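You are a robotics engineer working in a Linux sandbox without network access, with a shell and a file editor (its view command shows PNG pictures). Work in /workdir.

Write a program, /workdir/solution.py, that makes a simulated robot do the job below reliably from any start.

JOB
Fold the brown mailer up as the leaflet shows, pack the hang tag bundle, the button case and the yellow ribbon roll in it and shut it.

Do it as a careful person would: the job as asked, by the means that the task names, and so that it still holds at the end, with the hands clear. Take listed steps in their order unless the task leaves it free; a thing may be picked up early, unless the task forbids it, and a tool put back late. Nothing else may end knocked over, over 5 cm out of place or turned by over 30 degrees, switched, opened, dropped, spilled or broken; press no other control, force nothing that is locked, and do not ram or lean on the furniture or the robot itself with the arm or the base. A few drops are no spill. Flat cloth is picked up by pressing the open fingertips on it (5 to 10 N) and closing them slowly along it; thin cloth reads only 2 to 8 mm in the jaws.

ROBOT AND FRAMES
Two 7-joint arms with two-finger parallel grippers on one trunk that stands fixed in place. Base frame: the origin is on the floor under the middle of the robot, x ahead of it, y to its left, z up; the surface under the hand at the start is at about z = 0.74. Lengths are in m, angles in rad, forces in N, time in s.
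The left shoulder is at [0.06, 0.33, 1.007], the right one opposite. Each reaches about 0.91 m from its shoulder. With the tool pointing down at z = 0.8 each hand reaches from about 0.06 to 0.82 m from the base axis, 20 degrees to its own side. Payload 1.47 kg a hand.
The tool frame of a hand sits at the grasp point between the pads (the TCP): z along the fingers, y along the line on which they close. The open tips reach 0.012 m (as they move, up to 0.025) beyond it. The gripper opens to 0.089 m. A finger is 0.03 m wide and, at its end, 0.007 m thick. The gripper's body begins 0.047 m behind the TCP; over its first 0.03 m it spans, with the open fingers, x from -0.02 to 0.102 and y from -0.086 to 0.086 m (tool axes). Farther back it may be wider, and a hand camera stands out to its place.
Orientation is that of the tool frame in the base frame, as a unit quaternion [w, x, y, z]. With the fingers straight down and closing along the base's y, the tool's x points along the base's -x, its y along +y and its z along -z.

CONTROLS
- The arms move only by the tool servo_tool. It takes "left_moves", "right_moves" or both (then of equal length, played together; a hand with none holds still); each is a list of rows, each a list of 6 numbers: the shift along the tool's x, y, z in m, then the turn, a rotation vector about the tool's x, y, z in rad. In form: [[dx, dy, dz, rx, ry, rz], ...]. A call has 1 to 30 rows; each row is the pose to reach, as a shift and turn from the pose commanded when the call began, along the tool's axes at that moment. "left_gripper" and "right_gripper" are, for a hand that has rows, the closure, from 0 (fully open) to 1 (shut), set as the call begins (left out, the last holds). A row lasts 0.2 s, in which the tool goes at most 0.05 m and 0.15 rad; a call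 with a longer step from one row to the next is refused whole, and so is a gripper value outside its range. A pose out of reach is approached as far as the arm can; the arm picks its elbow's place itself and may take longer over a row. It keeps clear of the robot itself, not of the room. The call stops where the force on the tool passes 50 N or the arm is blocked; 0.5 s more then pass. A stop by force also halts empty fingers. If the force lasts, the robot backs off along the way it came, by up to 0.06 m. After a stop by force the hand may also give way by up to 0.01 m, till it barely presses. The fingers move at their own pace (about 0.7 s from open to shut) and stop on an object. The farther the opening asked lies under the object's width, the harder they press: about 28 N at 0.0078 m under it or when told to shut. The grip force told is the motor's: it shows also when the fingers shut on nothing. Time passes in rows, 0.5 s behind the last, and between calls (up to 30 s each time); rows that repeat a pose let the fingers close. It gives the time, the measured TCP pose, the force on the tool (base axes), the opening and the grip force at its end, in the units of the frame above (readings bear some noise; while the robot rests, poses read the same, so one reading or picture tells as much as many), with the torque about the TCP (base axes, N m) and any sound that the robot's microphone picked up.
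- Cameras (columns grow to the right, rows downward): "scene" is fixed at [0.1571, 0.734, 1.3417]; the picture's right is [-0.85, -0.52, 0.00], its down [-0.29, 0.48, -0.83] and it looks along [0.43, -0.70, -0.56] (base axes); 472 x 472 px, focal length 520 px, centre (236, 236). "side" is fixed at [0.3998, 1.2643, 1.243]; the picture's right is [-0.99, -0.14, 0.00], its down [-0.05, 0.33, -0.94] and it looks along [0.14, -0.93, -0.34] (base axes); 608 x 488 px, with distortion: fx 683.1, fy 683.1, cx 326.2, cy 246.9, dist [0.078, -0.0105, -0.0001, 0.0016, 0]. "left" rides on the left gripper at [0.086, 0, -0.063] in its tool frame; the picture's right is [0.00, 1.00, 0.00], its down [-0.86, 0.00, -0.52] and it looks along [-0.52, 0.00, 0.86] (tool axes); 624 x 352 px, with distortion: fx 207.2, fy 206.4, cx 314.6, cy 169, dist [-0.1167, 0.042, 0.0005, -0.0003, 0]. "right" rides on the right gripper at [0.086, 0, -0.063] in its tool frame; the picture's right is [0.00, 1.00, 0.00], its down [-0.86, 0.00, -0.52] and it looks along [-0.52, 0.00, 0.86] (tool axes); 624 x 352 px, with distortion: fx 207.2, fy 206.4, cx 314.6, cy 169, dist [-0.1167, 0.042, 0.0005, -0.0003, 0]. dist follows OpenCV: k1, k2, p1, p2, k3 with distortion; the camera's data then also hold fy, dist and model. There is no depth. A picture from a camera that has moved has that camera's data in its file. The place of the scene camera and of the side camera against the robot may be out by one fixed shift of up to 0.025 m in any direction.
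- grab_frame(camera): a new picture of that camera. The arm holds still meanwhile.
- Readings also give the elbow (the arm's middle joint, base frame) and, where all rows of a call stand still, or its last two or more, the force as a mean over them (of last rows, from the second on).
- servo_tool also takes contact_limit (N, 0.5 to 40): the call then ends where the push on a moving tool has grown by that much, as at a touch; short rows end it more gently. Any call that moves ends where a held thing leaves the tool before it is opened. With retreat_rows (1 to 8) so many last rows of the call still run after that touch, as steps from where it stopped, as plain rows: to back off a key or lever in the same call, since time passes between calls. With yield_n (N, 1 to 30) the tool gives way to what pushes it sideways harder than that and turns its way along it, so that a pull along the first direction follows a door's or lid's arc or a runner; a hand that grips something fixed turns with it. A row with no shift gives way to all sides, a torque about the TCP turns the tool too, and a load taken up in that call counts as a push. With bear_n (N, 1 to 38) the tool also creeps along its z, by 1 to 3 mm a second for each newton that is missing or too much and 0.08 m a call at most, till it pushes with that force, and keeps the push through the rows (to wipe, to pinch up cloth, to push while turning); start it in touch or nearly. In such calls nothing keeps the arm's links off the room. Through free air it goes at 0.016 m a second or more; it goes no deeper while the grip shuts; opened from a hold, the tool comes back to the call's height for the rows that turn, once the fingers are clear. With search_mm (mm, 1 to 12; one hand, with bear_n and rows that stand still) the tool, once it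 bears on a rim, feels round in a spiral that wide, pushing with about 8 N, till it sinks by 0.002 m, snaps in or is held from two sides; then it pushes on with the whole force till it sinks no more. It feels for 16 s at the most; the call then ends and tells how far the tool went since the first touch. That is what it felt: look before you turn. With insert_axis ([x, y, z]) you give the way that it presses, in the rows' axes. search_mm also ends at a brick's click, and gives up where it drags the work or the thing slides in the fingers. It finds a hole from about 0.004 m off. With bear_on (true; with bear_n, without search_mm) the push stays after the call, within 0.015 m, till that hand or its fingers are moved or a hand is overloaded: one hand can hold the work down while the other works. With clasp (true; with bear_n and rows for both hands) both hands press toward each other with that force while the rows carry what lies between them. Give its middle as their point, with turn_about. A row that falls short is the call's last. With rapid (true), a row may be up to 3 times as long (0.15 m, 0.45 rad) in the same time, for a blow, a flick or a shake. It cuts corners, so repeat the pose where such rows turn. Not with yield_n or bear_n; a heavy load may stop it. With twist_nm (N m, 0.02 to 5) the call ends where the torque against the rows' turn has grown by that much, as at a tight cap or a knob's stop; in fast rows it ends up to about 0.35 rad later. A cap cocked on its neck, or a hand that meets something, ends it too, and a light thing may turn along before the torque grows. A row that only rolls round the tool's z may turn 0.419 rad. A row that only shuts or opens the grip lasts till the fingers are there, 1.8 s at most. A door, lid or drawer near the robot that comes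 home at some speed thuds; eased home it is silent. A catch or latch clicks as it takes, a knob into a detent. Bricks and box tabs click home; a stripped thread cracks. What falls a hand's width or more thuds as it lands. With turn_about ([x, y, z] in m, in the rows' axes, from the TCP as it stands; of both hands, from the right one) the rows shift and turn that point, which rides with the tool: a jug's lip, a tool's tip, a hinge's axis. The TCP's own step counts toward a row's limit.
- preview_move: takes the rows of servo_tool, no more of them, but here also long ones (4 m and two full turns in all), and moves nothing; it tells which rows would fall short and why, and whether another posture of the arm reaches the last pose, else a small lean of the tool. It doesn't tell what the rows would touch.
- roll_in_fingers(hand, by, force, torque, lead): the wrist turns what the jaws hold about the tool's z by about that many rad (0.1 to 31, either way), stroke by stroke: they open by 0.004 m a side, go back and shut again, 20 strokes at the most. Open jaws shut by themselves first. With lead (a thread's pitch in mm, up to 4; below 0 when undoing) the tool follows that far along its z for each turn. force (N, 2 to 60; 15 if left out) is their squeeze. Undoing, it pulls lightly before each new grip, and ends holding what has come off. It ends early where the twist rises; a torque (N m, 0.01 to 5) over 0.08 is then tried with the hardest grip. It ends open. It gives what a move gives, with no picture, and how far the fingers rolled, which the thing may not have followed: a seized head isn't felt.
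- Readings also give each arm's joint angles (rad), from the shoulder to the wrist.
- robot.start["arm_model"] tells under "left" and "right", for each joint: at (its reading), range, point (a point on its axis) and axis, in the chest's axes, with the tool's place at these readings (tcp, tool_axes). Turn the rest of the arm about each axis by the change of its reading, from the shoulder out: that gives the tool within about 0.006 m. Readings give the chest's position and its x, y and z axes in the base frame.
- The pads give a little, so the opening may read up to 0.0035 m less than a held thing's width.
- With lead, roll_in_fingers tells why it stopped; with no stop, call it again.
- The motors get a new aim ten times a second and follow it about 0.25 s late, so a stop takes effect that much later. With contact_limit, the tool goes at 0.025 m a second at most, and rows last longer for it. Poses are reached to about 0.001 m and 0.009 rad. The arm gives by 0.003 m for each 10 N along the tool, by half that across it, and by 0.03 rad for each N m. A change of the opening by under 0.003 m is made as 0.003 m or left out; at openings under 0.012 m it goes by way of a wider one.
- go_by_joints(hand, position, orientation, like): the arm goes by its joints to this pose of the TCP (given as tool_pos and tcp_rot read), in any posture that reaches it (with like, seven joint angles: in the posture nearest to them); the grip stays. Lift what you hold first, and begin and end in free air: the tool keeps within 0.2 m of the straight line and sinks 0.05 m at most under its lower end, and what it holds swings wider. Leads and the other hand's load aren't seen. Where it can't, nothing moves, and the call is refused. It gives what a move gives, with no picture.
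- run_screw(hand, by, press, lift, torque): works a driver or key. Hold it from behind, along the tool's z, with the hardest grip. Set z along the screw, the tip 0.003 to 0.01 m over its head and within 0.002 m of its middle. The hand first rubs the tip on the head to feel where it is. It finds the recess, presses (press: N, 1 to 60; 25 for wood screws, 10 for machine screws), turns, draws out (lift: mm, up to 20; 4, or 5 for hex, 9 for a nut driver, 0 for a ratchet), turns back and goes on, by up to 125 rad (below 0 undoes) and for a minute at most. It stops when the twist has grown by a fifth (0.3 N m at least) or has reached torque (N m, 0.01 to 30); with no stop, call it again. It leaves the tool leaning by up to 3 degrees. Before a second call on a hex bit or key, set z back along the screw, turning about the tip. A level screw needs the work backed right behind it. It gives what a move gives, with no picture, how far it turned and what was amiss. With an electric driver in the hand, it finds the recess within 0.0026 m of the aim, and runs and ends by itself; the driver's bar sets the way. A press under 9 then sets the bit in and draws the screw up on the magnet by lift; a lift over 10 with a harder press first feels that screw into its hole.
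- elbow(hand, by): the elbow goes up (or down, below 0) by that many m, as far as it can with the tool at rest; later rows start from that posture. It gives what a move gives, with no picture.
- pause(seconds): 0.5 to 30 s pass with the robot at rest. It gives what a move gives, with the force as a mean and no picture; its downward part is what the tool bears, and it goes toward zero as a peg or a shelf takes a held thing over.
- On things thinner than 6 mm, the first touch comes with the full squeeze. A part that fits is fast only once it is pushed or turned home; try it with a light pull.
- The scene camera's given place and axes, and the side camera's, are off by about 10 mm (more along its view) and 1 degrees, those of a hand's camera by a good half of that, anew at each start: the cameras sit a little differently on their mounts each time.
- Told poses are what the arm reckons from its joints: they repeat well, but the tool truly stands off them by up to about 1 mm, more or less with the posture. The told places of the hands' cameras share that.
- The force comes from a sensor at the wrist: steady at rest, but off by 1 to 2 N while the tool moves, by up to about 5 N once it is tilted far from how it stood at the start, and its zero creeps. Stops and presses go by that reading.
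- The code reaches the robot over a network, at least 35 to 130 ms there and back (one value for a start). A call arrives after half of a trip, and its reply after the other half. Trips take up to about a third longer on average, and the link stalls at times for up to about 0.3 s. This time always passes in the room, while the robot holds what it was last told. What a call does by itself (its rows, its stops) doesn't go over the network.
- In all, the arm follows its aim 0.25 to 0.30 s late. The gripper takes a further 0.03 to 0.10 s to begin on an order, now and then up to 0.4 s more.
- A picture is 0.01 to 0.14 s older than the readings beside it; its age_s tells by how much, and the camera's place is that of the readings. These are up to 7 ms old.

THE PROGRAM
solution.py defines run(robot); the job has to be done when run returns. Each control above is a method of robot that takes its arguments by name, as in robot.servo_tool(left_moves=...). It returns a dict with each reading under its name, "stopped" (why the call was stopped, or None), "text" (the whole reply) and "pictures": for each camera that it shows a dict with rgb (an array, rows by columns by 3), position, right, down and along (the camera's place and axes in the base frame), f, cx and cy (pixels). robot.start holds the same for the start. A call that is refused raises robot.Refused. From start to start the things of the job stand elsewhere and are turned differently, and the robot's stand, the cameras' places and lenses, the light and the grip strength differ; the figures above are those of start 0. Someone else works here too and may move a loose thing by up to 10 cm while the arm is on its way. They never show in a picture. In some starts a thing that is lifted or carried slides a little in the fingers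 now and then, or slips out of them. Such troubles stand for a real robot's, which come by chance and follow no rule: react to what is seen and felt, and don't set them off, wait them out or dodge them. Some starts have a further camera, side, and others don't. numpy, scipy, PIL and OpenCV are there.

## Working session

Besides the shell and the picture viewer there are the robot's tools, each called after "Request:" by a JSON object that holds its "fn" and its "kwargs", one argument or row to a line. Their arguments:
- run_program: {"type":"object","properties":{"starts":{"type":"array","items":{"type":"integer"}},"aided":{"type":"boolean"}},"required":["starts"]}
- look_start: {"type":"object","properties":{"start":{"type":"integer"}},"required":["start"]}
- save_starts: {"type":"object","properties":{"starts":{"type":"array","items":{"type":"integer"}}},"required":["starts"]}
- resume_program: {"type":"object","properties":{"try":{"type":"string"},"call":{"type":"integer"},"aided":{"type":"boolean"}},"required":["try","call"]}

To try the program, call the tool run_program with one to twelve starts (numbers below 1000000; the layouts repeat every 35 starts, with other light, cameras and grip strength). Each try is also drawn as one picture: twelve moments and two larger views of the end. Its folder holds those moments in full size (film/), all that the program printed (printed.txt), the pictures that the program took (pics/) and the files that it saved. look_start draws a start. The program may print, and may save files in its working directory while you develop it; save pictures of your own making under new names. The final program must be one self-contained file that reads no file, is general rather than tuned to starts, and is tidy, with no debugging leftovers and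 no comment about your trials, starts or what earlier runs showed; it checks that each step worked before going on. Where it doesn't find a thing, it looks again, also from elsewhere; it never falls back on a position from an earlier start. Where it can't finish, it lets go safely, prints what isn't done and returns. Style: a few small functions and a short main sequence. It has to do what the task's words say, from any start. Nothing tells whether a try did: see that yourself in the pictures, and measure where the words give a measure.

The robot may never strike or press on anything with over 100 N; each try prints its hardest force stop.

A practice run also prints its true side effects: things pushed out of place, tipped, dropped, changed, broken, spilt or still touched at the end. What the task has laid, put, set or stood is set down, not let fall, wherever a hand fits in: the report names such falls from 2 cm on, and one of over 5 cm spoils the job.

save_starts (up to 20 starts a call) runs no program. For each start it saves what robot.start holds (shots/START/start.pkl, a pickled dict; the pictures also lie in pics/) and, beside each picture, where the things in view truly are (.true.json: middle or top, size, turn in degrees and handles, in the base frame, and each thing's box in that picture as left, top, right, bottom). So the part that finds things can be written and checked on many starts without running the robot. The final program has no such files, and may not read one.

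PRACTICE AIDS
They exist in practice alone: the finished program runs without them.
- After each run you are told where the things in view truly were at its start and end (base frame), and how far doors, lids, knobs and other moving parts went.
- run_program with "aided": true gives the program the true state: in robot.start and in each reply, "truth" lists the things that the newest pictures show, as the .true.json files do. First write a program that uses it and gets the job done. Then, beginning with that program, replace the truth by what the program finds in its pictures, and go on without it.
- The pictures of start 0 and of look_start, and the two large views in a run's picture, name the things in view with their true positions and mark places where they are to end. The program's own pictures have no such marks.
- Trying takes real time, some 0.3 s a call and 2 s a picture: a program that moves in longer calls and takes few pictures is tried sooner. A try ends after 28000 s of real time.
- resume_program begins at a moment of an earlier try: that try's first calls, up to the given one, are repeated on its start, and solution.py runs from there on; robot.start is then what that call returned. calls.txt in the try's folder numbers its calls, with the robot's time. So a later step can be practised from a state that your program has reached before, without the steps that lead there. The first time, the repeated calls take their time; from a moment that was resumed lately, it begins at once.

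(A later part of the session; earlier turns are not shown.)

View /workdir/view/a.png

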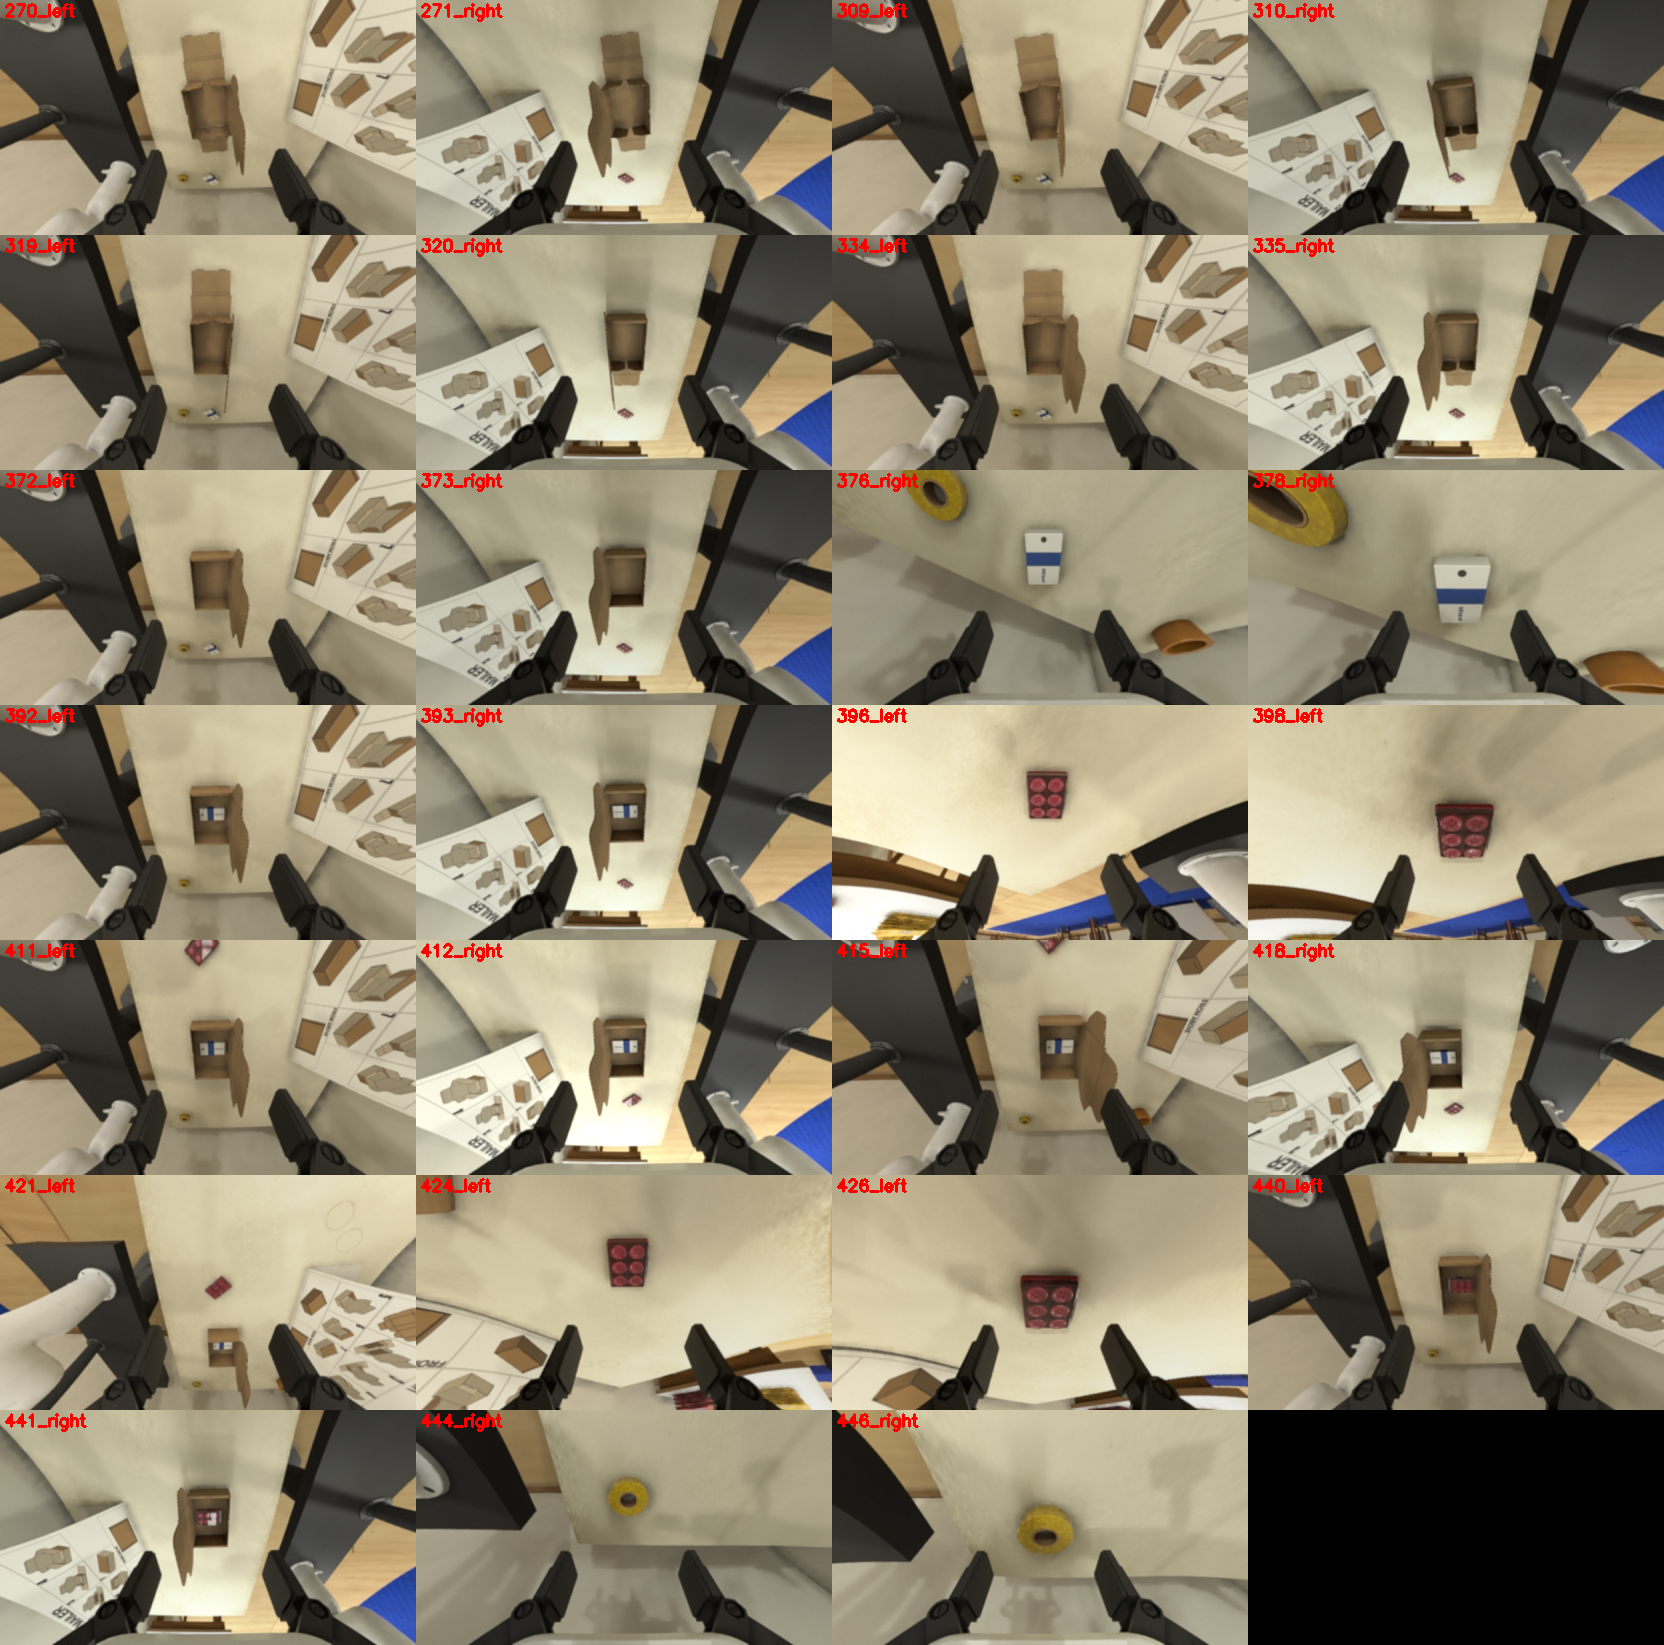

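Request:
{"fn": "run_program", "kwargs": {
  "starts": [106,142,178,214,251,288,325,361,399,435,471,507]
}}

```text
start 106: the program ran to its end; ended at 991 s after 417 calls; force stops 0; side effects: none; picture: runs/062_start106/film.png
truly, at the start (base frame, m): brown mailer middle [0.49, 0.096, 0.741], turned -88.0 degrees; hang tag bundle middle [0.676, -0.1, 0.748], turned -88.0 degrees; brown mailer inside top [0.494, 0.096, 0.743], turned -88.0 degrees; button case middle [0.618, 0.485, 0.748], turned 126.0 degrees; yellow ribbon roll middle [0.568, -0.155, 0.748], turned 45.0 degrees; brown mailer right inner wall middle [0.496, -0.098, 0.741], turned to 0.0 degrees (shut 90.0, open 0.0); brown mailer right wall top middle [0.495, -0.064, 0.741], turned to 0.0 degrees (shut 90.0, open 0.0); brown mailer right outer wall middle [0.494, -0.029, 0.741], turned to -0.0 degrees (shut 90.0, open 0.0); brown mailer right front ear middle [0.404, -0.023, 0.741], turned to -0.0 degrees (shut 90.0, open 0.0); brown mailer left front ear middle [0.397, 0.209, 0.741], turned to -0.0 degrees (shut 90.0, open 0.0); brown mailer left wall top middle [0.485, 0.255, 0.741], turned to 0.0 degrees (shut 90.0, open 0.0); brown mailer left inner wall middle [0.484, 0.29, 0.741], turned to 0.0 degrees (shut 90.0, open 0.0); brown mailer left outer wall middle [0.486, 0.221, 0.741], turned to -0.0 degrees (shut 90.0, open 0.0); brown mailer right back ear middle [0.582, -0.018, 0.741], turned to 0.0 degrees (shut 90.0, open 0.0); brown mailer left back ear middle [0.576, 0.214, 0.741], turned to 0.0 degrees (shut 90.0, open 0.0); brown mailer front wall middle [0.4, 0.093, 0.741], turned to 0.0 degrees (shut 90.0, open 0.0)
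truly, at the end (base frame, m): brown mailer middle [0.499, 0.024, 0.741], turned -86.0 degrees; hang tag bundle middle [0.495, 0.025, 0.751], turned 4.0 degrees; brown mailer inside top [0.503, 0.024, 0.743], turned -86.0 degrees; button case middle [0.494, 0.024, 0.767], turned 4.0 degrees; yellow ribbon roll middle [0.489, 0.024, 0.784], turned 139.0 degrees; brown mailer right wall top middle [0.505, -0.066, 0.804], turned to 92.2 degrees (shut 90.0, open 0.0); brown mailer left wall top middle [0.493, 0.114, 0.804], turned to 93.7 degrees (shut 90.0, open 0.0); brown mailer left lid wing middle [0.493, 0.106, 0.78], turned to 89.0 degrees (shut 90.0, open 0.0); brown mailer right lid wing middle [0.504, -0.058, 0.78], turned to 89.0 degrees (shut 90.0, open 0.0); brown mailer lid middle [0.499, 0.024, 0.803], turned to 90.2 degrees (shut 90.0, open 0.0); brown mailer right outer wall middle [0.505, -0.069, 0.773], turned to 89.6 degrees (shut 90.0, open 0.0); brown mailer left outer wall middle [0.492, 0.117, 0.773], turned to 89.6 degrees (shut 90.0, open 0.0); brown mailer right inner wall middle [0.504, -0.062, 0.773], turned to 87.2 degrees (shut 90.0, open 0.0); brown mailer left inner wall middle [0.493, 0.11, 0.773], turned to 85.6 degrees (shut 90.0, open 0.0); brown mailer right front ear middle [0.471, -0.068, 0.772], turned to 89.5 degrees (shut 90.0, open 0.0); brown mailer left back ear middle [0.525, 0.116, 0.771], turned to 89.5 degrees (shut 90.0, open 0.0)
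truly, parts that move: brown mailer right inner wall turns from 90 (shut) to 0 (open) degrees: 0 at the start, 0 to 107.3 on the way, 87.2 at the end; brown mailer right wall top turns from 90 (shut) to 0 (open) degrees: 0 at the start, -0.6 to 93.9 on the way, 92.2 at the end; brown mailer right outer wall turns from 90 (shut) to 0 (open) degrees: -0 at the start, -0 to 90.5 on the way, 89.6 at the end; brown mailer right front ear turns from 90 (shut) to 0 (open) degrees: -0 at the start, -4.5 to 148.8 on the way, 89.5 at the end; brown mailer left front ear turns from 90 (shut) to 0 (open) degrees: -0 at the start, -4.5 to 146.8 on the way, 89.5 at the end; brown mailer left wall top turns from 90 (shut) to 0 (open) degrees: 0 at the start, -0.4 to 99.4 on the way, 93.7 at the end; brown mailer left inner wall turns from 90 (shut) to 0 (open) degrees: 0 at the start, 0 to 109.5 on the way, 85.6 at the end; brown mailer left outer wall turns from 90 (shut) to 0 (open) degrees: -0 at the start, -0.1 to 90.4 on the way, 89.6 at the end
The mailer is folded, packed and shut.

start 142: the program ran to its end; ended at 926 s after 396 calls; force stops 0; side effects: none; picture: runs/062_start142/film.png
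truly, at the start (base frame, m): brown mailer middle [0.513, 0.078, 0.741], turned -83.0 degrees; hang tag bundle middle [0.548, -0.255, 0.748], turned -27.0 degrees; brown mailer inside top [0.517, 0.079, 0.743], turned -83.0 degrees; button case middle [0.53, 0.43, 0.748], turned -118.0 degrees; yellow ribbon roll middle [0.661, -0.155, 0.748], turned -120.0 degrees; brown mailer left front ear middle [0.409, 0.182, 0.741], turned to -0.0 degrees (shut 90.0, open 0.0); brown mailer right inner wall middle [0.538, -0.114, 0.741], turned to 0.0 degrees (shut 90.0, open 0.0); brown mailer left outer wall middle [0.497, 0.202, 0.741], turned to -0.0 degrees (shut 90.0, open 0.0); brown mailer right front ear middle [0.439, -0.048, 0.741], turned to -0.0 degrees (shut 90.0, open 0.0); brown mailer left wall top middle [0.492, 0.237, 0.741], turned to 0.0 degrees (shut 90.0, open 0.0); brown mailer right wall top middle [0.533, -0.08, 0.741], turned to 0.0 degrees (shut 90.0, open 0.0); brown mailer left inner wall middle [0.488, 0.271, 0.741], turned to 0.0 degrees (shut 90.0, open 0.0); brown mailer front wall middle [0.423, 0.067, 0.741], turned to -0.0 degrees (shut 90.0, open 0.0); brown mailer right outer wall middle [0.529, -0.046, 0.741], turned to -0.0 degrees (shut 90.0, open 0.0); brown mailer left back ear middle [0.586, 0.205, 0.741], turned to 0.0 degrees (shut 90.0, open 0.0); brown mailer back wall middle [0.603, 0.09, 0.741], turned to -0.0 degrees (shut 90.0, open 0.0)
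truly, at the end (base frame, m): brown mailer middle [0.506, 0.022, 0.741], turned -91.0 degrees; hang tag bundle middle [0.499, 0.02, 0.751], turned 178.0 degrees; brown mailer inside top [0.51, 0.022, 0.743], turned -91.0 degrees; button case middle [0.511, 0.02, 0.767], turned 177.0 degrees; yellow ribbon roll middle [0.505, 0.02, 0.784], turned -42.0 degrees; brown mailer left wall top middle [0.508, 0.112, 0.804], turned to 93.7 degrees (shut 90.0, open 0.0); brown mailer right wall top middle [0.504, -0.068, 0.805], turned to 88.3 degrees (shut 90.0, open 0.0); brown mailer left lid wing middle [0.508, 0.104, 0.78], turned to 89.0 degrees (shut 90.0, open 0.0); brown mailer right lid wing middle [0.504, -0.061, 0.78], turned to 89.0 degrees (shut 90.0, open 0.0); brown mailer lid middle [0.506, 0.022, 0.803], turned to 90.1 degrees (shut 90.0, open 0.0); brown mailer left outer wall middle [0.509, 0.115, 0.773], turned to 89.6 degrees (shut 90.0, open 0.0); brown mailer left inner wall middle [0.508, 0.108, 0.773], turned to 85.7 degrees (shut 90.0, open 0.0); brown mailer right outer wall middle [0.504, -0.072, 0.773], turned to 89.6 degrees (shut 90.0, open 0.0); brown mailer right inner wall middle [0.504, -0.065, 0.774], turned to 91.0 degrees (shut 90.0, open 0.0); brown mailer left front ear middle [0.475, 0.113, 0.772], turned to 89.5 degrees (shut 90.0, open 0.0); brown mailer left back ear middle [0.541, 0.111, 0.771], turned to 89.5 degrees (shut 90.0, open 0.0)
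truly, parts that move: brown mailer left front ear turns from 90 (shut) to 0 (open) degrees: -0 at the start, -6 to 156.3 on the way, 89.5 at the end; brown mailer right inner wall turns from 90 (shut) to 0 (open) degrees: 0 at the start, 0 to 109.6 on the way, 91 at the end; brown mailer left outer wall turns from 90 (shut) to 0 (open) degrees: -0 at the start, -0.1 to 90.4 on the way, 89.6 at the end; brown mailer right front ear turns from 90 (shut) to 0 (open) degrees: -0 at the start, -6 to 144.9 on the way, 89.5 at the end; brown mailer left wall top turns from 90 (shut) to 0 (open) degrees: 0 at the start, -0.5 to 99.5 on the way, 93.7 at the end; brown mailer right wall top turns from 90 (shut) to 0 (open) degrees: 0 at the start, -0.5 to 91.9 on the way, 88.3 at the end; brown mailer left inner wall turns from 90 (shut) to 0 (open) degrees: 0 at the start, 0 to 108.8 on the way, 85.7 at the end; brown mailer front wall turns from 90 (shut) to 0 (open) degrees: -0 at the start, -0.2 to 137.7 on the way, 89.2 at the end
The mailer is folded, packed and shut.

start 178: the program ran to its end; ended at 996 s after 428 calls; force stops 0; side effects: none; picture: runs/062_start178/film.png
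truly, at the start (base frame, m): brown mailer middle [0.559, 0.109, 0.741], turned -100.0 degrees; hang tag bundle middle [0.578, -0.218, 0.748], turned 174.0 degrees; brown mailer inside top [0.563, 0.108, 0.743], turned -100.0 degrees; button case middle [0.608, 0.411, 0.748], turned -22.0 degrees; yellow ribbon roll middle [0.672, -0.165, 0.748], turned -113.0 degrees; brown mailer right inner wall middle [0.525, -0.082, 0.741], turned to 0.0 degrees (shut 90.0, open 0.0); brown mailer right wall top middle [0.531, -0.049, 0.741], turned to 0.0 degrees (shut 90.0, open 0.0); brown mailer right outer wall middle [0.537, -0.014, 0.741], turned to -0.0 degrees (shut 90.0, open 0.0); brown mailer right front ear middle [0.451, 0.01, 0.741], turned to -0.0 degrees (shut 90.0, open 0.0); brown mailer front wall middle [0.47, 0.125, 0.741], turned to -0.0 degrees (shut 90.0, open 0.0); brown mailer left front ear middle [0.491, 0.239, 0.741], turned to -0.0 degrees (shut 90.0, open 0.0); brown mailer right back ear middle [0.626, -0.021, 0.741], turned to 0.0 degrees (shut 90.0, open 0.0); brown mailer left outer wall middle [0.58, 0.232, 0.741], turned to -0.0 degrees (shut 90.0, open 0.0); brown mailer left wall top middle [0.587, 0.266, 0.741], turned to 0.0 degrees (shut 90.0, open 0.0); brown mailer left inner wall middle [0.592, 0.3, 0.741], turned to 0.0 degrees (shut 90.0, open 0.0); brown mailer right lid wing middle [0.718, -0.026, 0.741], turned to 0.0 degrees (shut 90.0, open 0.0)
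truly, at the end (base frame, m): brown mailer middle [0.509, 0.021, 0.741], turned -89.0 degrees; hang tag bundle middle [0.507, 0.021, 0.751], turned 1.0 degrees; brown mailer inside top [0.513, 0.022, 0.743], turned -89.0 degrees; button case middle [0.508, 0.02, 0.767], turned -180.0 degrees; yellow ribbon roll middle [0.502, 0.021, 0.784], turned -41.0 degrees; brown mailer left wall top middle [0.508, 0.112, 0.804], turned to 94.8 degrees (shut 90.0, open 0.0); brown mailer right wall top middle [0.511, -0.069, 0.805], turned to 89.5 degrees (shut 90.0, open 0.0); brown mailer left lid wing middle [0.508, 0.104, 0.779], turned to 88.1 degrees (shut 90.0, open 0.0); brown mailer right lid wing middle [0.511, -0.061, 0.779], turned to 89.0 degrees (shut 90.0, open 0.0); brown mailer lid middle [0.509, 0.021, 0.803], turned to 90.6 degrees (shut 90.0, open 0.0); brown mailer left outer wall middle [0.508, 0.115, 0.773], turned to 89.6 degrees (shut 90.0, open 0.0); brown mailer right outer wall middle [0.511, -0.072, 0.773], turned to 89.6 degrees (shut 90.0, open 0.0); brown mailer left inner wall middle [0.508, 0.108, 0.773], turned to 85.4 degrees (shut 90.0, open 0.0); brown mailer right inner wall middle [0.511, -0.065, 0.774], turned to 89.8 degrees (shut 90.0, open 0.0); brown mailer left front ear middle [0.474, 0.111, 0.772], turned to 89.5 degrees (shut 90.0, open 0.0); brown mailer right front ear middle [0.478, -0.069, 0.772], turned to 89.5 degrees (shut 90.0, open 0.0)
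truly, parts that move: brown mailer right inner wall turns from 90 (shut) to 0 (open) degrees: 0 at the start, 0 to 109.2 on the way, 89.8 at the end; brown mailer right wall top turns from 90 (shut) to 0 (open) degrees: 0 at the start, -0.5 to 95 on the way, 89.5 at the end; brown mailer right outer wall turns from 90 (shut) to 0 (open) degrees: -0 at the start, -0 to 90.5 on the way, 89.6 at the end; brown mailer right front ear turns from 90 (shut) to 0 (open) degrees: -0 at the start, -5 to 144.5 on the way, 89.5 at the end; brown mailer front wall turns from 90 (shut) to 0 (open) degrees: -0 at the start, -0.1 to 137.2 on the way, 89.2 at the end; brown mailer left front ear turns from 90 (shut) to 0 (open) degrees: -0 at the start, -5 to 151.9 on the way, 89.5 at the end; brown mailer right back ear turns from 90 (shut) to 0 (open) degrees: 0 at the start, -3.6 to 143.8 on the way, 89.5 at the end; brown mailer left outer wall turns from 90 (shut) to 0 (open) degrees: -0 at the start, -0.1 to 90.4 on the way, 89.6 at the end
The mailer is folded, packed and shut.

start 214: the program ran to its end; ended at 1000 s after 422 calls; force stops 1, the hardest at 50 N; side effects: none; picture: runs/062_start214/film.png
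truly, at the start (base frame, m): brown mailer middle [0.474, 0.161, 0.741], turned -133.0 degrees; hang tag bundle middle [0.558, -0.152, 0.748], turned 52.0 degrees; brown mailer inside top [0.477, 0.158, 0.743], turned -133.0 degrees; button case middle [0.545, 0.435, 0.748], turned 47.0 degrees; yellow ribbon roll middle [0.555, -0.26, 0.748], turned -37.0 degrees; brown mailer front wall middle [0.408, 0.222, 0.741], turned to 0.0 degrees (shut 90.0, open 0.0); brown mailer left front ear middle [0.489, 0.306, 0.741], turned to -0.0 degrees (shut 90.0, open 0.0); brown mailer left outer wall middle [0.56, 0.252, 0.741], turned to -0.0 degrees (shut 90.0, open 0.0); brown mailer right front ear middle [0.329, 0.137, 0.741], turned to -0.0 degrees (shut 90.0, open 0.0); brown mailer left wall top middle [0.584, 0.277, 0.741], turned to 0.0 degrees (shut 90.0, open 0.0); brown mailer right outer wall middle [0.388, 0.07, 0.741], turned to -0.0 degrees (shut 90.0, open 0.0); brown mailer back wall middle [0.54, 0.098, 0.741], turned to -0.0 degrees (shut 90.0, open 0.0); brown mailer left inner wall middle [0.607, 0.302, 0.741], turned to 0.0 degrees (shut 90.0, open 0.0); brown mailer left back ear middle [0.619, 0.184, 0.741], turned to 0.0 degrees (shut 90.0, open 0.0); brown mailer right wall top middle [0.365, 0.044, 0.741], turned to 0.0 degrees (shut 90.0, open 0.0); brown mailer right inner wall middle [0.341, 0.019, 0.741], turned to 0.0 degrees (shut 90.0, open 0.0)
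truly, at the end (base frame, m): brown mailer middle [0.511, 0.032, 0.741], turned -85.0 degrees; hang tag bundle middle [0.499, 0.033, 0.751], turned -173.0 degrees; brown mailer inside top [0.515, 0.033, 0.743], turned -85.0 degrees; button case middle [0.516, 0.035, 0.767], turned -173.0 degrees; yellow ribbon roll middle [0.504, 0.033, 0.784], turned 45.0 degrees; brown mailer right wall top middle [0.52, -0.057, 0.804], turned to 92.1 degrees (shut 90.0, open 0.0); brown mailer left wall top middle [0.503, 0.122, 0.804], turned to 94.9 degrees (shut 90.0, open 0.0); brown mailer right lid wing middle [0.519, -0.05, 0.78], turned to 89.0 degrees (shut 90.0, open 0.0); brown mailer left lid wing middle [0.504, 0.115, 0.78], turned to 88.0 degrees (shut 90.0, open 0.0); brown mailer lid middle [0.512, 0.033, 0.803], turned to 90.5 degrees (shut 90.0, open 0.0); brown mailer right outer wall middle [0.52, -0.061, 0.773], turned to 89.6 degrees (shut 90.0, open 0.0); brown mailer left outer wall middle [0.503, 0.126, 0.773], turned to 89.6 degrees (shut 90.0, open 0.0); brown mailer right inner wall middle [0.519, -0.054, 0.773], turned to 87.2 degrees (shut 90.0, open 0.0); brown mailer right front ear middle [0.487, -0.06, 0.772], turned to 89.5 degrees (shut 90.0, open 0.0); brown mailer left inner wall middle [0.503, 0.119, 0.773], turned to 85.4 degrees (shut 90.0, open 0.0); brown mailer left back ear middle [0.535, 0.125, 0.771], turned to 89.5 degrees (shut 90.0, open 0.0)
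truly, parts that move: brown mailer front wall turns from 90 (shut) to 0 (open) degrees: 0 at the start, 0 to 137.8 on the way, 89.2 at the end; brown mailer left front ear turns from 90 (shut) to 0 (open) degrees: -0 at the start, -6.1 to 144.8 on the way, 89.5 at the end; brown mailer left outer wall turns from 90 (shut) to 0 (open) degrees: -0 at the start, -0.6 to 90.4 on the way, 89.6 at the end; brown mailer right front ear turns from 90 (shut) to 0 (open) degrees: -0 at the start, -6.1 to 146.4 on the way, 89.5 at the end; brown mailer left wall top turns from 90 (shut) to 0 (open) degrees: 0 at the start, -0.4 to 99.4 on the way, 94.9 at the end; brown mailer right outer wall turns from 90 (shut) to 0 (open) degrees: -0 at the start, -0 to 90.5 on the way, 89.6 at the end; brown mailer back wall turns from 90 (shut) to 0 (open) degrees: -0 at the start, -0.5 to 91.5 on the way, 91.1 at the end; brown mailer left inner wall turns from 90 (shut) to 0 (open) degrees: 0 at the start, 0 to 107.8 on the way, 85.4 at the end
The mailer is folded, packed and shut.

start 251: the program ran to its end; ended at 1034 s after 446 calls; force stops 2, the hardest at 50 N; side effects: none; picture: runs/062_start251/film.png
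truly, at the start (base frame, m): brown mailer middle [0.547, 0.14, 0.741], turned 163.0 degrees; hang tag bundle middle [0.343, -0.192, 0.748], turned -73.0 degrees; brown mailer inside top [0.546, 0.136, 0.743], turned 163.0 degrees; button case middle [0.548, 0.436, 0.748], turned -148.0 degrees; yellow ribbon roll middle [0.562, -0.33, 0.748], turned 95.0 degrees; brown mailer right front ear middle [0.463, 0.259, 0.741], turned to -0.0 degrees (shut 90.0, open 0.0); brown mailer right outer wall middle [0.428, 0.177, 0.741], turned to -0.0 degrees (shut 90.0, open 0.0); brown mailer right wall top middle [0.395, 0.187, 0.741], turned to 0.0 degrees (shut 90.0, open 0.0); brown mailer right inner wall middle [0.362, 0.197, 0.741], turned to 0.0 degrees (shut 90.0, open 0.0); brown mailer tuck flap middle [0.469, -0.113, 0.741], turned to -0.0 degrees (shut 90.0, open 0.0); brown mailer right lid wing middle [0.393, -0.001, 0.741], turned to 0.0 degrees (shut 90.0, open 0.0); brown mailer front wall middle [0.574, 0.226, 0.741], turned to 0.0 degrees (shut 90.0, open 0.0); brown mailer right back ear middle [0.41, 0.089, 0.741], turned to 0.0 degrees (shut 90.0, open 0.0); brown mailer lid middle [0.494, -0.032, 0.741], turned to -0.0 degrees (shut 90.0, open 0.0); brown mailer back wall middle [0.52, 0.053, 0.741], turned to -0.0 degrees (shut 90.0, open 0.0); brown mailer left lid wing middle [0.594, -0.063, 0.741], turned to 0.0 degrees (shut 90.0, open 0.0)
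truly, at the end (base frame, m): brown mailer middle [0.501, 0.024, 0.741], turned -87.0 degrees; hang tag bundle middle [0.502, 0.025, 0.751], turned 3.0 degrees; brown mailer inside top [0.505, 0.025, 0.743], turned -87.0 degrees; button case middle [0.502, 0.025, 0.767], turned 3.0 degrees; yellow ribbon roll middle [0.499, 0.024, 0.784], turned 172.0 degrees; brown mailer left wall top middle [0.497, 0.115, 0.804], turned to 94.8 degrees (shut 90.0, open 0.0); brown mailer right wall top middle [0.505, -0.066, 0.804], turned to 92.1 degrees (shut 90.0, open 0.0); brown mailer left lid wing middle [0.497, 0.107, 0.78], turned to 88.0 degrees (shut 90.0, open 0.0); brown mailer right lid wing middle [0.505, -0.058, 0.78], turned to 89.0 degrees (shut 90.0, open 0.0); brown mailer lid middle [0.501, 0.024, 0.803], turned to 90.2 degrees (shut 90.0, open 0.0); brown mailer left outer wall middle [0.497, 0.118, 0.773], turned to 89.6 degrees (shut 90.0, open 0.0); brown mailer right outer wall middle [0.505, -0.069, 0.773], turned to 89.6 degrees (shut 90.0, open 0.0); brown mailer left inner wall middle [0.497, 0.111, 0.773], turned to 85.4 degrees (shut 90.0, open 0.0); brown mailer right inner wall middle [0.505, -0.062, 0.773], turned to 87.3 degrees (shut 90.0, open 0.0); brown mailer right front ear middle [0.472, -0.067, 0.772], turned to 89.5 degrees (shut 90.0, open 0.0); brown mailer left back ear middle [0.529, 0.116, 0.771], turned to 89.5 degrees (shut 90.0, open 0.0)
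truly, parts that move: brown mailer right front ear turns from 90 (shut) to 0 (open) degrees: -0 at the start, -5.3 to 149.1 on the way, 89.5 at the end; brown mailer right outer wall turns from 90 (shut) to 0 (open) degrees: -0 at the start, -0.1 to 90.4 on the way, 89.6 at the end; brown mailer right wall top turns from 90 (shut) to 0 (open) degrees: 0 at the start, -0.6 to 93.9 on the way, 92.1 at the end; brown mailer right inner wall turns from 90 (shut) to 0 (open) degrees: 0 at the start, 0 to 109.5 on the way, 87.3 at the end; brown mailer tuck flap turns from 90 (shut) to 0 (open) degrees: -0 at the start, -0.2 to 113.9 on the way, 89.4 at the end; brown mailer right lid wing turns from 90 (shut) to 0 (open) degrees: 0 at the start, -0.1 to 92.8 on the way, 89 at the end; brown mailer front wall turns from 90 (shut) to 0 (open) degrees: 0 at the start, 0 to 137.4 on the way, 89.2 at the end; brown mailer right back ear turns from 90 (shut) to 0 (open) degrees: 0 at the start, -4.1 to 146.9 on the way, 89.5 at the end
The mailer is folded, packed and shut.

start 288: the program ran to its end; ended at 980 s after 413 calls; force stops 0; side effects: none; picture: runs/062_start288/film.png
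truly, at the start (base frame, m): brown mailer middle [0.445, 0.094, 0.741], turned -72.0 degrees; hang tag bundle middle [0.573, -0.177, 0.748], turned 56.0 degrees; brown mailer inside top [0.449, 0.095, 0.743], turned -72.0 degrees; button case middle [0.484, 0.356, 0.748], turned 85.0 degrees; yellow ribbon roll middle [0.41, -0.174, 0.748], turned -130.0 degrees; brown mailer right inner wall middle [0.505, -0.091, 0.741], turned to 0.0 degrees (shut 90.0, open 0.0); brown mailer right wall top middle [0.495, -0.058, 0.741], turned to 0.0 degrees (shut 90.0, open 0.0); brown mailer right outer wall middle [0.484, -0.025, 0.741], turned to -0.0 degrees (shut 90.0, open 0.0); brown mailer right back ear middle [0.566, 0.011, 0.741], turned to 0.0 degrees (shut 90.0, open 0.0); brown mailer left outer wall middle [0.406, 0.213, 0.741], turned to -0.0 degrees (shut 90.0, open 0.0); brown mailer left wall top middle [0.396, 0.246, 0.741], turned to 0.0 degrees (shut 90.0, open 0.0); brown mailer left inner wall middle [0.385, 0.278, 0.741], turned to 0.0 degrees (shut 90.0, open 0.0); brown mailer right lid wing middle [0.649, 0.049, 0.741], turned to 0.0 degrees (shut 90.0, open 0.0); brown mailer left back ear middle [0.494, 0.232, 0.741], turned to 0.0 degrees (shut 90.0, open 0.0); brown mailer left front ear middle [0.324, 0.177, 0.741], turned to -0.0 degrees (shut 90.0, open 0.0); brown mailer right front ear middle [0.397, -0.044, 0.741], turned to -0.0 degrees (shut 90.0, open 0.0)
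truly, at the end (base frame, m): brown mailer middle [0.514, 0.021, 0.741], turned -93.0 degrees; hang tag bundle middle [0.507, 0.022, 0.751], turned 178.0 degrees; brown mailer inside top [0.518, 0.021, 0.743], turned -93.0 degrees; button case middle [0.518, 0.02, 0.767], turned -3.0 degrees; yellow ribbon roll middle [0.509, 0.022, 0.784], turned -43.0 degrees; brown mailer left wall top middle [0.518, 0.111, 0.804], turned to 94.9 degrees (shut 90.0, open 0.0); brown mailer right wall top middle [0.509, -0.069, 0.804], turned to 92.3 degrees (shut 90.0, open 0.0); brown mailer left lid wing middle [0.518, 0.104, 0.779], turned to 88.0 degrees (shut 90.0, open 0.0); brown mailer right lid wing middle [0.51, -0.061, 0.779], turned to 89.0 degrees (shut 90.0, open 0.0); brown mailer lid middle [0.514, 0.021, 0.803], turned to 90.5 degrees (shut 90.0, open 0.0); brown mailer left outer wall middle [0.518, 0.115, 0.773], turned to 89.6 degrees (shut 90.0, open 0.0); brown mailer right outer wall middle [0.509, -0.072, 0.773], turned to 89.6 degrees (shut 90.0, open 0.0); brown mailer left inner wall middle [0.518, 0.108, 0.773], turned to 85.5 degrees (shut 90.0, open 0.0); brown mailer right inner wall middle [0.509, -0.065, 0.773], turned to 87.1 degrees (shut 90.0, open 0.0); brown mailer left front ear middle [0.485, 0.113, 0.772], turned to 89.5 degrees (shut 90.0, open 0.0); brown mailer right back ear middle [0.541, -0.07, 0.771], turned to 89.5 degrees (shut 90.0, open 0.0)
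truly, parts that move: brown mailer right inner wall turns from 90 (shut) to 0 (open) degrees: 0 at the start, 0 to 109.5 on the way, 87.1 at the end; brown mailer right wall top turns from 90 (shut) to 0 (open) degrees: 0 at the start, -0.5 to 96.7 on the way, 92.3 at the end; brown mailer right outer wall turns from 90 (shut) to 0 (open) degrees: -0 at the start, -0 to 90.5 on the way, 89.6 at the end; brown mailer right back ear turns from 90 (shut) to 0 (open) degrees: 0 at the start, -4 to 148.5 on the way, 89.5 at the end; brown mailer left outer wall turns from 90 (shut) to 0 (open) degrees: -0 at the start, -0 to 90.4 on the way, 89.6 at the end; brown mailer left wall top turns from 90 (shut) to 0 (open) degrees: 0 at the start, -0.4 to 99.1 on the way, 94.9 at the end; brown mailer left inner wall turns from 90 (shut) to 0 (open) degrees: 0 at the start, 0 to 107.7 on the way, 85.5 at the end; brown mailer right lid wing turns from 90 (shut) to 0 (open) degrees: 0 at the start, -0.2 to 93.1 on the way, 89 at the end
The mailer is folded, packed and shut.

start 325: the program ran to its end; ended at 980 s after 407 calls; force stops 0; side effects: none; picture: runs/062_start325/film.png
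truly, at the start (base frame, m): brown mailer middle [0.486, 0.106, 0.741], turned -145.0 degrees; hang tag bundle middle [0.392, -0.208, 0.748], turned 58.0 degrees; brown mailer inside top [0.488, 0.103, 0.743], turned -145.0 degrees; button case middle [0.629, 0.381, 0.748], turned 16.0 degrees; yellow ribbon roll middle [0.579, -0.248, 0.748], turned -105.0 degrees; brown mailer right lid wing middle [0.504, -0.102, 0.741], turned to 0.0 degrees (shut 90.0, open 0.0); brown mailer front wall middle [0.434, 0.18, 0.741], turned to 0.0 degrees (shut 90.0, open 0.0); brown mailer right back ear middle [0.442, -0.034, 0.741], turned to 0.0 degrees (shut 90.0, open 0.0); brown mailer right front ear middle [0.34, 0.112, 0.741], turned to -0.0 degrees (shut 90.0, open 0.0); brown mailer left front ear middle [0.529, 0.246, 0.741], turned to -0.0 degrees (shut 90.0, open 0.0); brown mailer right inner wall middle [0.327, -0.006, 0.741], turned to 0.0 degrees (shut 90.0, open 0.0); brown mailer right wall top middle [0.355, 0.014, 0.741], turned to 0.0 degrees (shut 90.0, open 0.0); brown mailer lid middle [0.589, -0.04, 0.741], turned to -0.0 degrees (shut 90.0, open 0.0); brown mailer right outer wall middle [0.384, 0.034, 0.741], turned to -0.0 degrees (shut 90.0, open 0.0); brown mailer left outer wall middle [0.588, 0.178, 0.741], turned to -0.0 degrees (shut 90.0, open 0.0); brown mailer back wall middle [0.538, 0.032, 0.741], turned to -0.0 degrees (shut 90.0, open 0.0)
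truly, at the end (base frame, m): brown mailer middle [0.506, 0.029, 0.741], turned -86.0 degrees; hang tag bundle middle [0.492, 0.027, 0.751], turned -175.0 degrees; brown mailer inside top [0.51, 0.029, 0.743], turned -86.0 degrees; button case middle [0.504, 0.028, 0.767], turned -176.0 degrees; yellow ribbon roll middle [0.498, 0.027, 0.784], turned -24.0 degrees; brown mailer left wall top middle [0.5, 0.119, 0.804], turned to 94.8 degrees (shut 90.0, open 0.0); brown mailer right wall top middle [0.511, -0.062, 0.804], turned to 92.4 degrees (shut 90.0, open 0.0); brown mailer left lid wing middle [0.5, 0.111, 0.787], turned to 88.1 degrees (shut 90.0, open 0.0); brown mailer right lid wing middle [0.51, -0.054, 0.787], turned to 88.8 degrees (shut 90.0, open 0.0); brown mailer lid middle [0.508, 0.029, 0.81], turned to 84.8 degrees (shut 90.0, open 0.0); brown mailer left outer wall middle [0.5, 0.122, 0.773], turned to 89.6 degrees (shut 90.0, open 0.0); brown mailer right outer wall middle [0.511, -0.065, 0.773], turned to 89.6 degrees (shut 90.0, open 0.0); brown mailer right inner wall middle [0.511, -0.058, 0.773], turned to 86.9 degrees (shut 90.0, open 0.0); brown mailer left inner wall middle [0.5, 0.115, 0.773], turned to 85.4 degrees (shut 90.0, open 0.0); brown mailer left back ear middle [0.533, 0.121, 0.772], turned to 89.5 degrees (shut 90.0, open 0.0); brown mailer right front ear middle [0.478, -0.063, 0.772], turned to 89.5 degrees (shut 90.0, open 0.0)
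truly, parts that move: brown mailer right lid wing turns from 90 (shut) to 0 (open) degrees: 0 at the start, -0.4 to 91.8 on the way, 88.8 at the end; brown mailer front wall turns from 90 (shut) to 0 (open) degrees: 0 at the start, 0 to 136.9 on the way, 89.7 at the end; brown mailer right back ear turns from 90 (shut) to 0 (open) degrees: 0 at the start, -4.1 to 144.8 on the way, 89.5 at the end; brown mailer right front ear turns from 90 (shut) to 0 (open) degrees: -0 at the start, -4.4 to 149.5 on the way, 89.5 at the end; brown mailer left front ear turns from 90 (shut) to 0 (open) degrees: -0 at the start, -4.4 to 146.7 on the way, 89.5 at the end; brown mailer right inner wall turns from 90 (shut) to 0 (open) degrees: 0 at the start, 0 to 109 on the way, 86.9 at the end; brown mailer right wall top turns from 90 (shut) to 0 (open) degrees: 0 at the start, -0.6 to 93.9 on the way, 92.4 at the end; brown mailer lid turns from 90 (shut) to 0 (open) degrees: -0 at the start, -13.6 to 85.1 on the way, 84.8 at the end
The mailer is folded, packed and shut.

start 361: the program ran to its end; ended at 1026 s after 439 calls; force stops 0; side effects: none; picture: runs/062_start361/film.png
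truly, at the start (base frame, m): brown mailer middle [0.678, -0.028, 0.741], turned 133.0 degrees; hang tag bundle middle [0.54, -0.347, 0.748], turned 138.0 degrees; brown mailer inside top [0.675, -0.03, 0.743], turned 133.0 degrees; button case middle [0.753, 0.299, 0.748], turned 35.0 degrees; yellow ribbon roll middle [0.656, -0.355, 0.748], turned -6.0 degrees; brown mailer tuck flap middle [0.484, -0.208, 0.741], turned to -0.0 degrees (shut 90.0, open 0.0); brown mailer lid middle [0.546, -0.15, 0.741], turned to -0.0 degrees (shut 90.0, open 0.0); brown mailer left lid wing middle [0.617, -0.227, 0.741], turned to 0.0 degrees (shut 90.0, open 0.0); brown mailer right lid wing middle [0.474, -0.073, 0.741], turned to 0.0 degrees (shut 90.0, open 0.0); brown mailer right inner wall middle [0.545, 0.115, 0.741], turned to 0.0 degrees (shut 90.0, open 0.0); brown mailer right wall top middle [0.569, 0.089, 0.741], turned to 0.0 degrees (shut 90.0, open 0.0); brown mailer back wall middle [0.611, -0.089, 0.741], turned to -0.0 degrees (shut 90.0, open 0.0); brown mailer right outer wall middle [0.592, 0.064, 0.741], turned to -0.0 degrees (shut 90.0, open 0.0); brown mailer left back ear middle [0.691, -0.173, 0.741], turned to 0.0 degrees (shut 90.0, open 0.0); brown mailer right back ear middle [0.533, -0.003, 0.741], turned to 0.0 degrees (shut 90.0, open 0.0); brown mailer right front ear middle [0.664, 0.118, 0.741], turned to -0.0 degrees (shut 90.0, open 0.0)
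truly, at the end (base frame, m): brown mailer middle [0.494, 0.022, 0.741], turned -90.0 degrees; hang tag bundle middle [0.501, 0.022, 0.751], turned 0.0 degrees; brown mailer inside top [0.498, 0.022, 0.743], turned -90.0 degrees; button case middle [0.498, 0.021, 0.767], turned -180.0 degrees; yellow ribbon roll middle [0.496, 0.022, 0.784], turned 85.0 degrees; brown mailer left wall top middle [0.494, 0.112, 0.804], turned to 94.8 degrees (shut 90.0, open 0.0); brown mailer right wall top middle [0.494, -0.068, 0.804], turned to 92.2 degrees (shut 90.0, open 0.0); brown mailer left lid wing middle [0.495, 0.105, 0.78], turned to 88.0 degrees (shut 90.0, open 0.0); brown mailer right lid wing middle [0.494, -0.06, 0.78], turned to 89.0 degrees (shut 90.0, open 0.0); brown mailer lid middle [0.494, 0.022, 0.803], turned to 90.2 degrees (shut 90.0, open 0.0); brown mailer left outer wall middle [0.494, 0.116, 0.773], turned to 89.6 degrees (shut 90.0, open 0.0); brown mailer right outer wall middle [0.494, -0.071, 0.773], turned to 89.6 degrees (shut 90.0, open 0.0); brown mailer left inner wall middle [0.494, 0.109, 0.773], turned to 85.4 degrees (shut 90.0, open 0.0); brown mailer right inner wall middle [0.494, -0.064, 0.773], turned to 87.1 degrees (shut 90.0, open 0.0); brown mailer left front ear middle [0.461, 0.112, 0.772], turned to 89.5 degrees (shut 90.0, open 0.0); brown mailer right front ear middle [0.461, -0.068, 0.772], turned to 89.5 degrees (shut 90.0, open 0.0)
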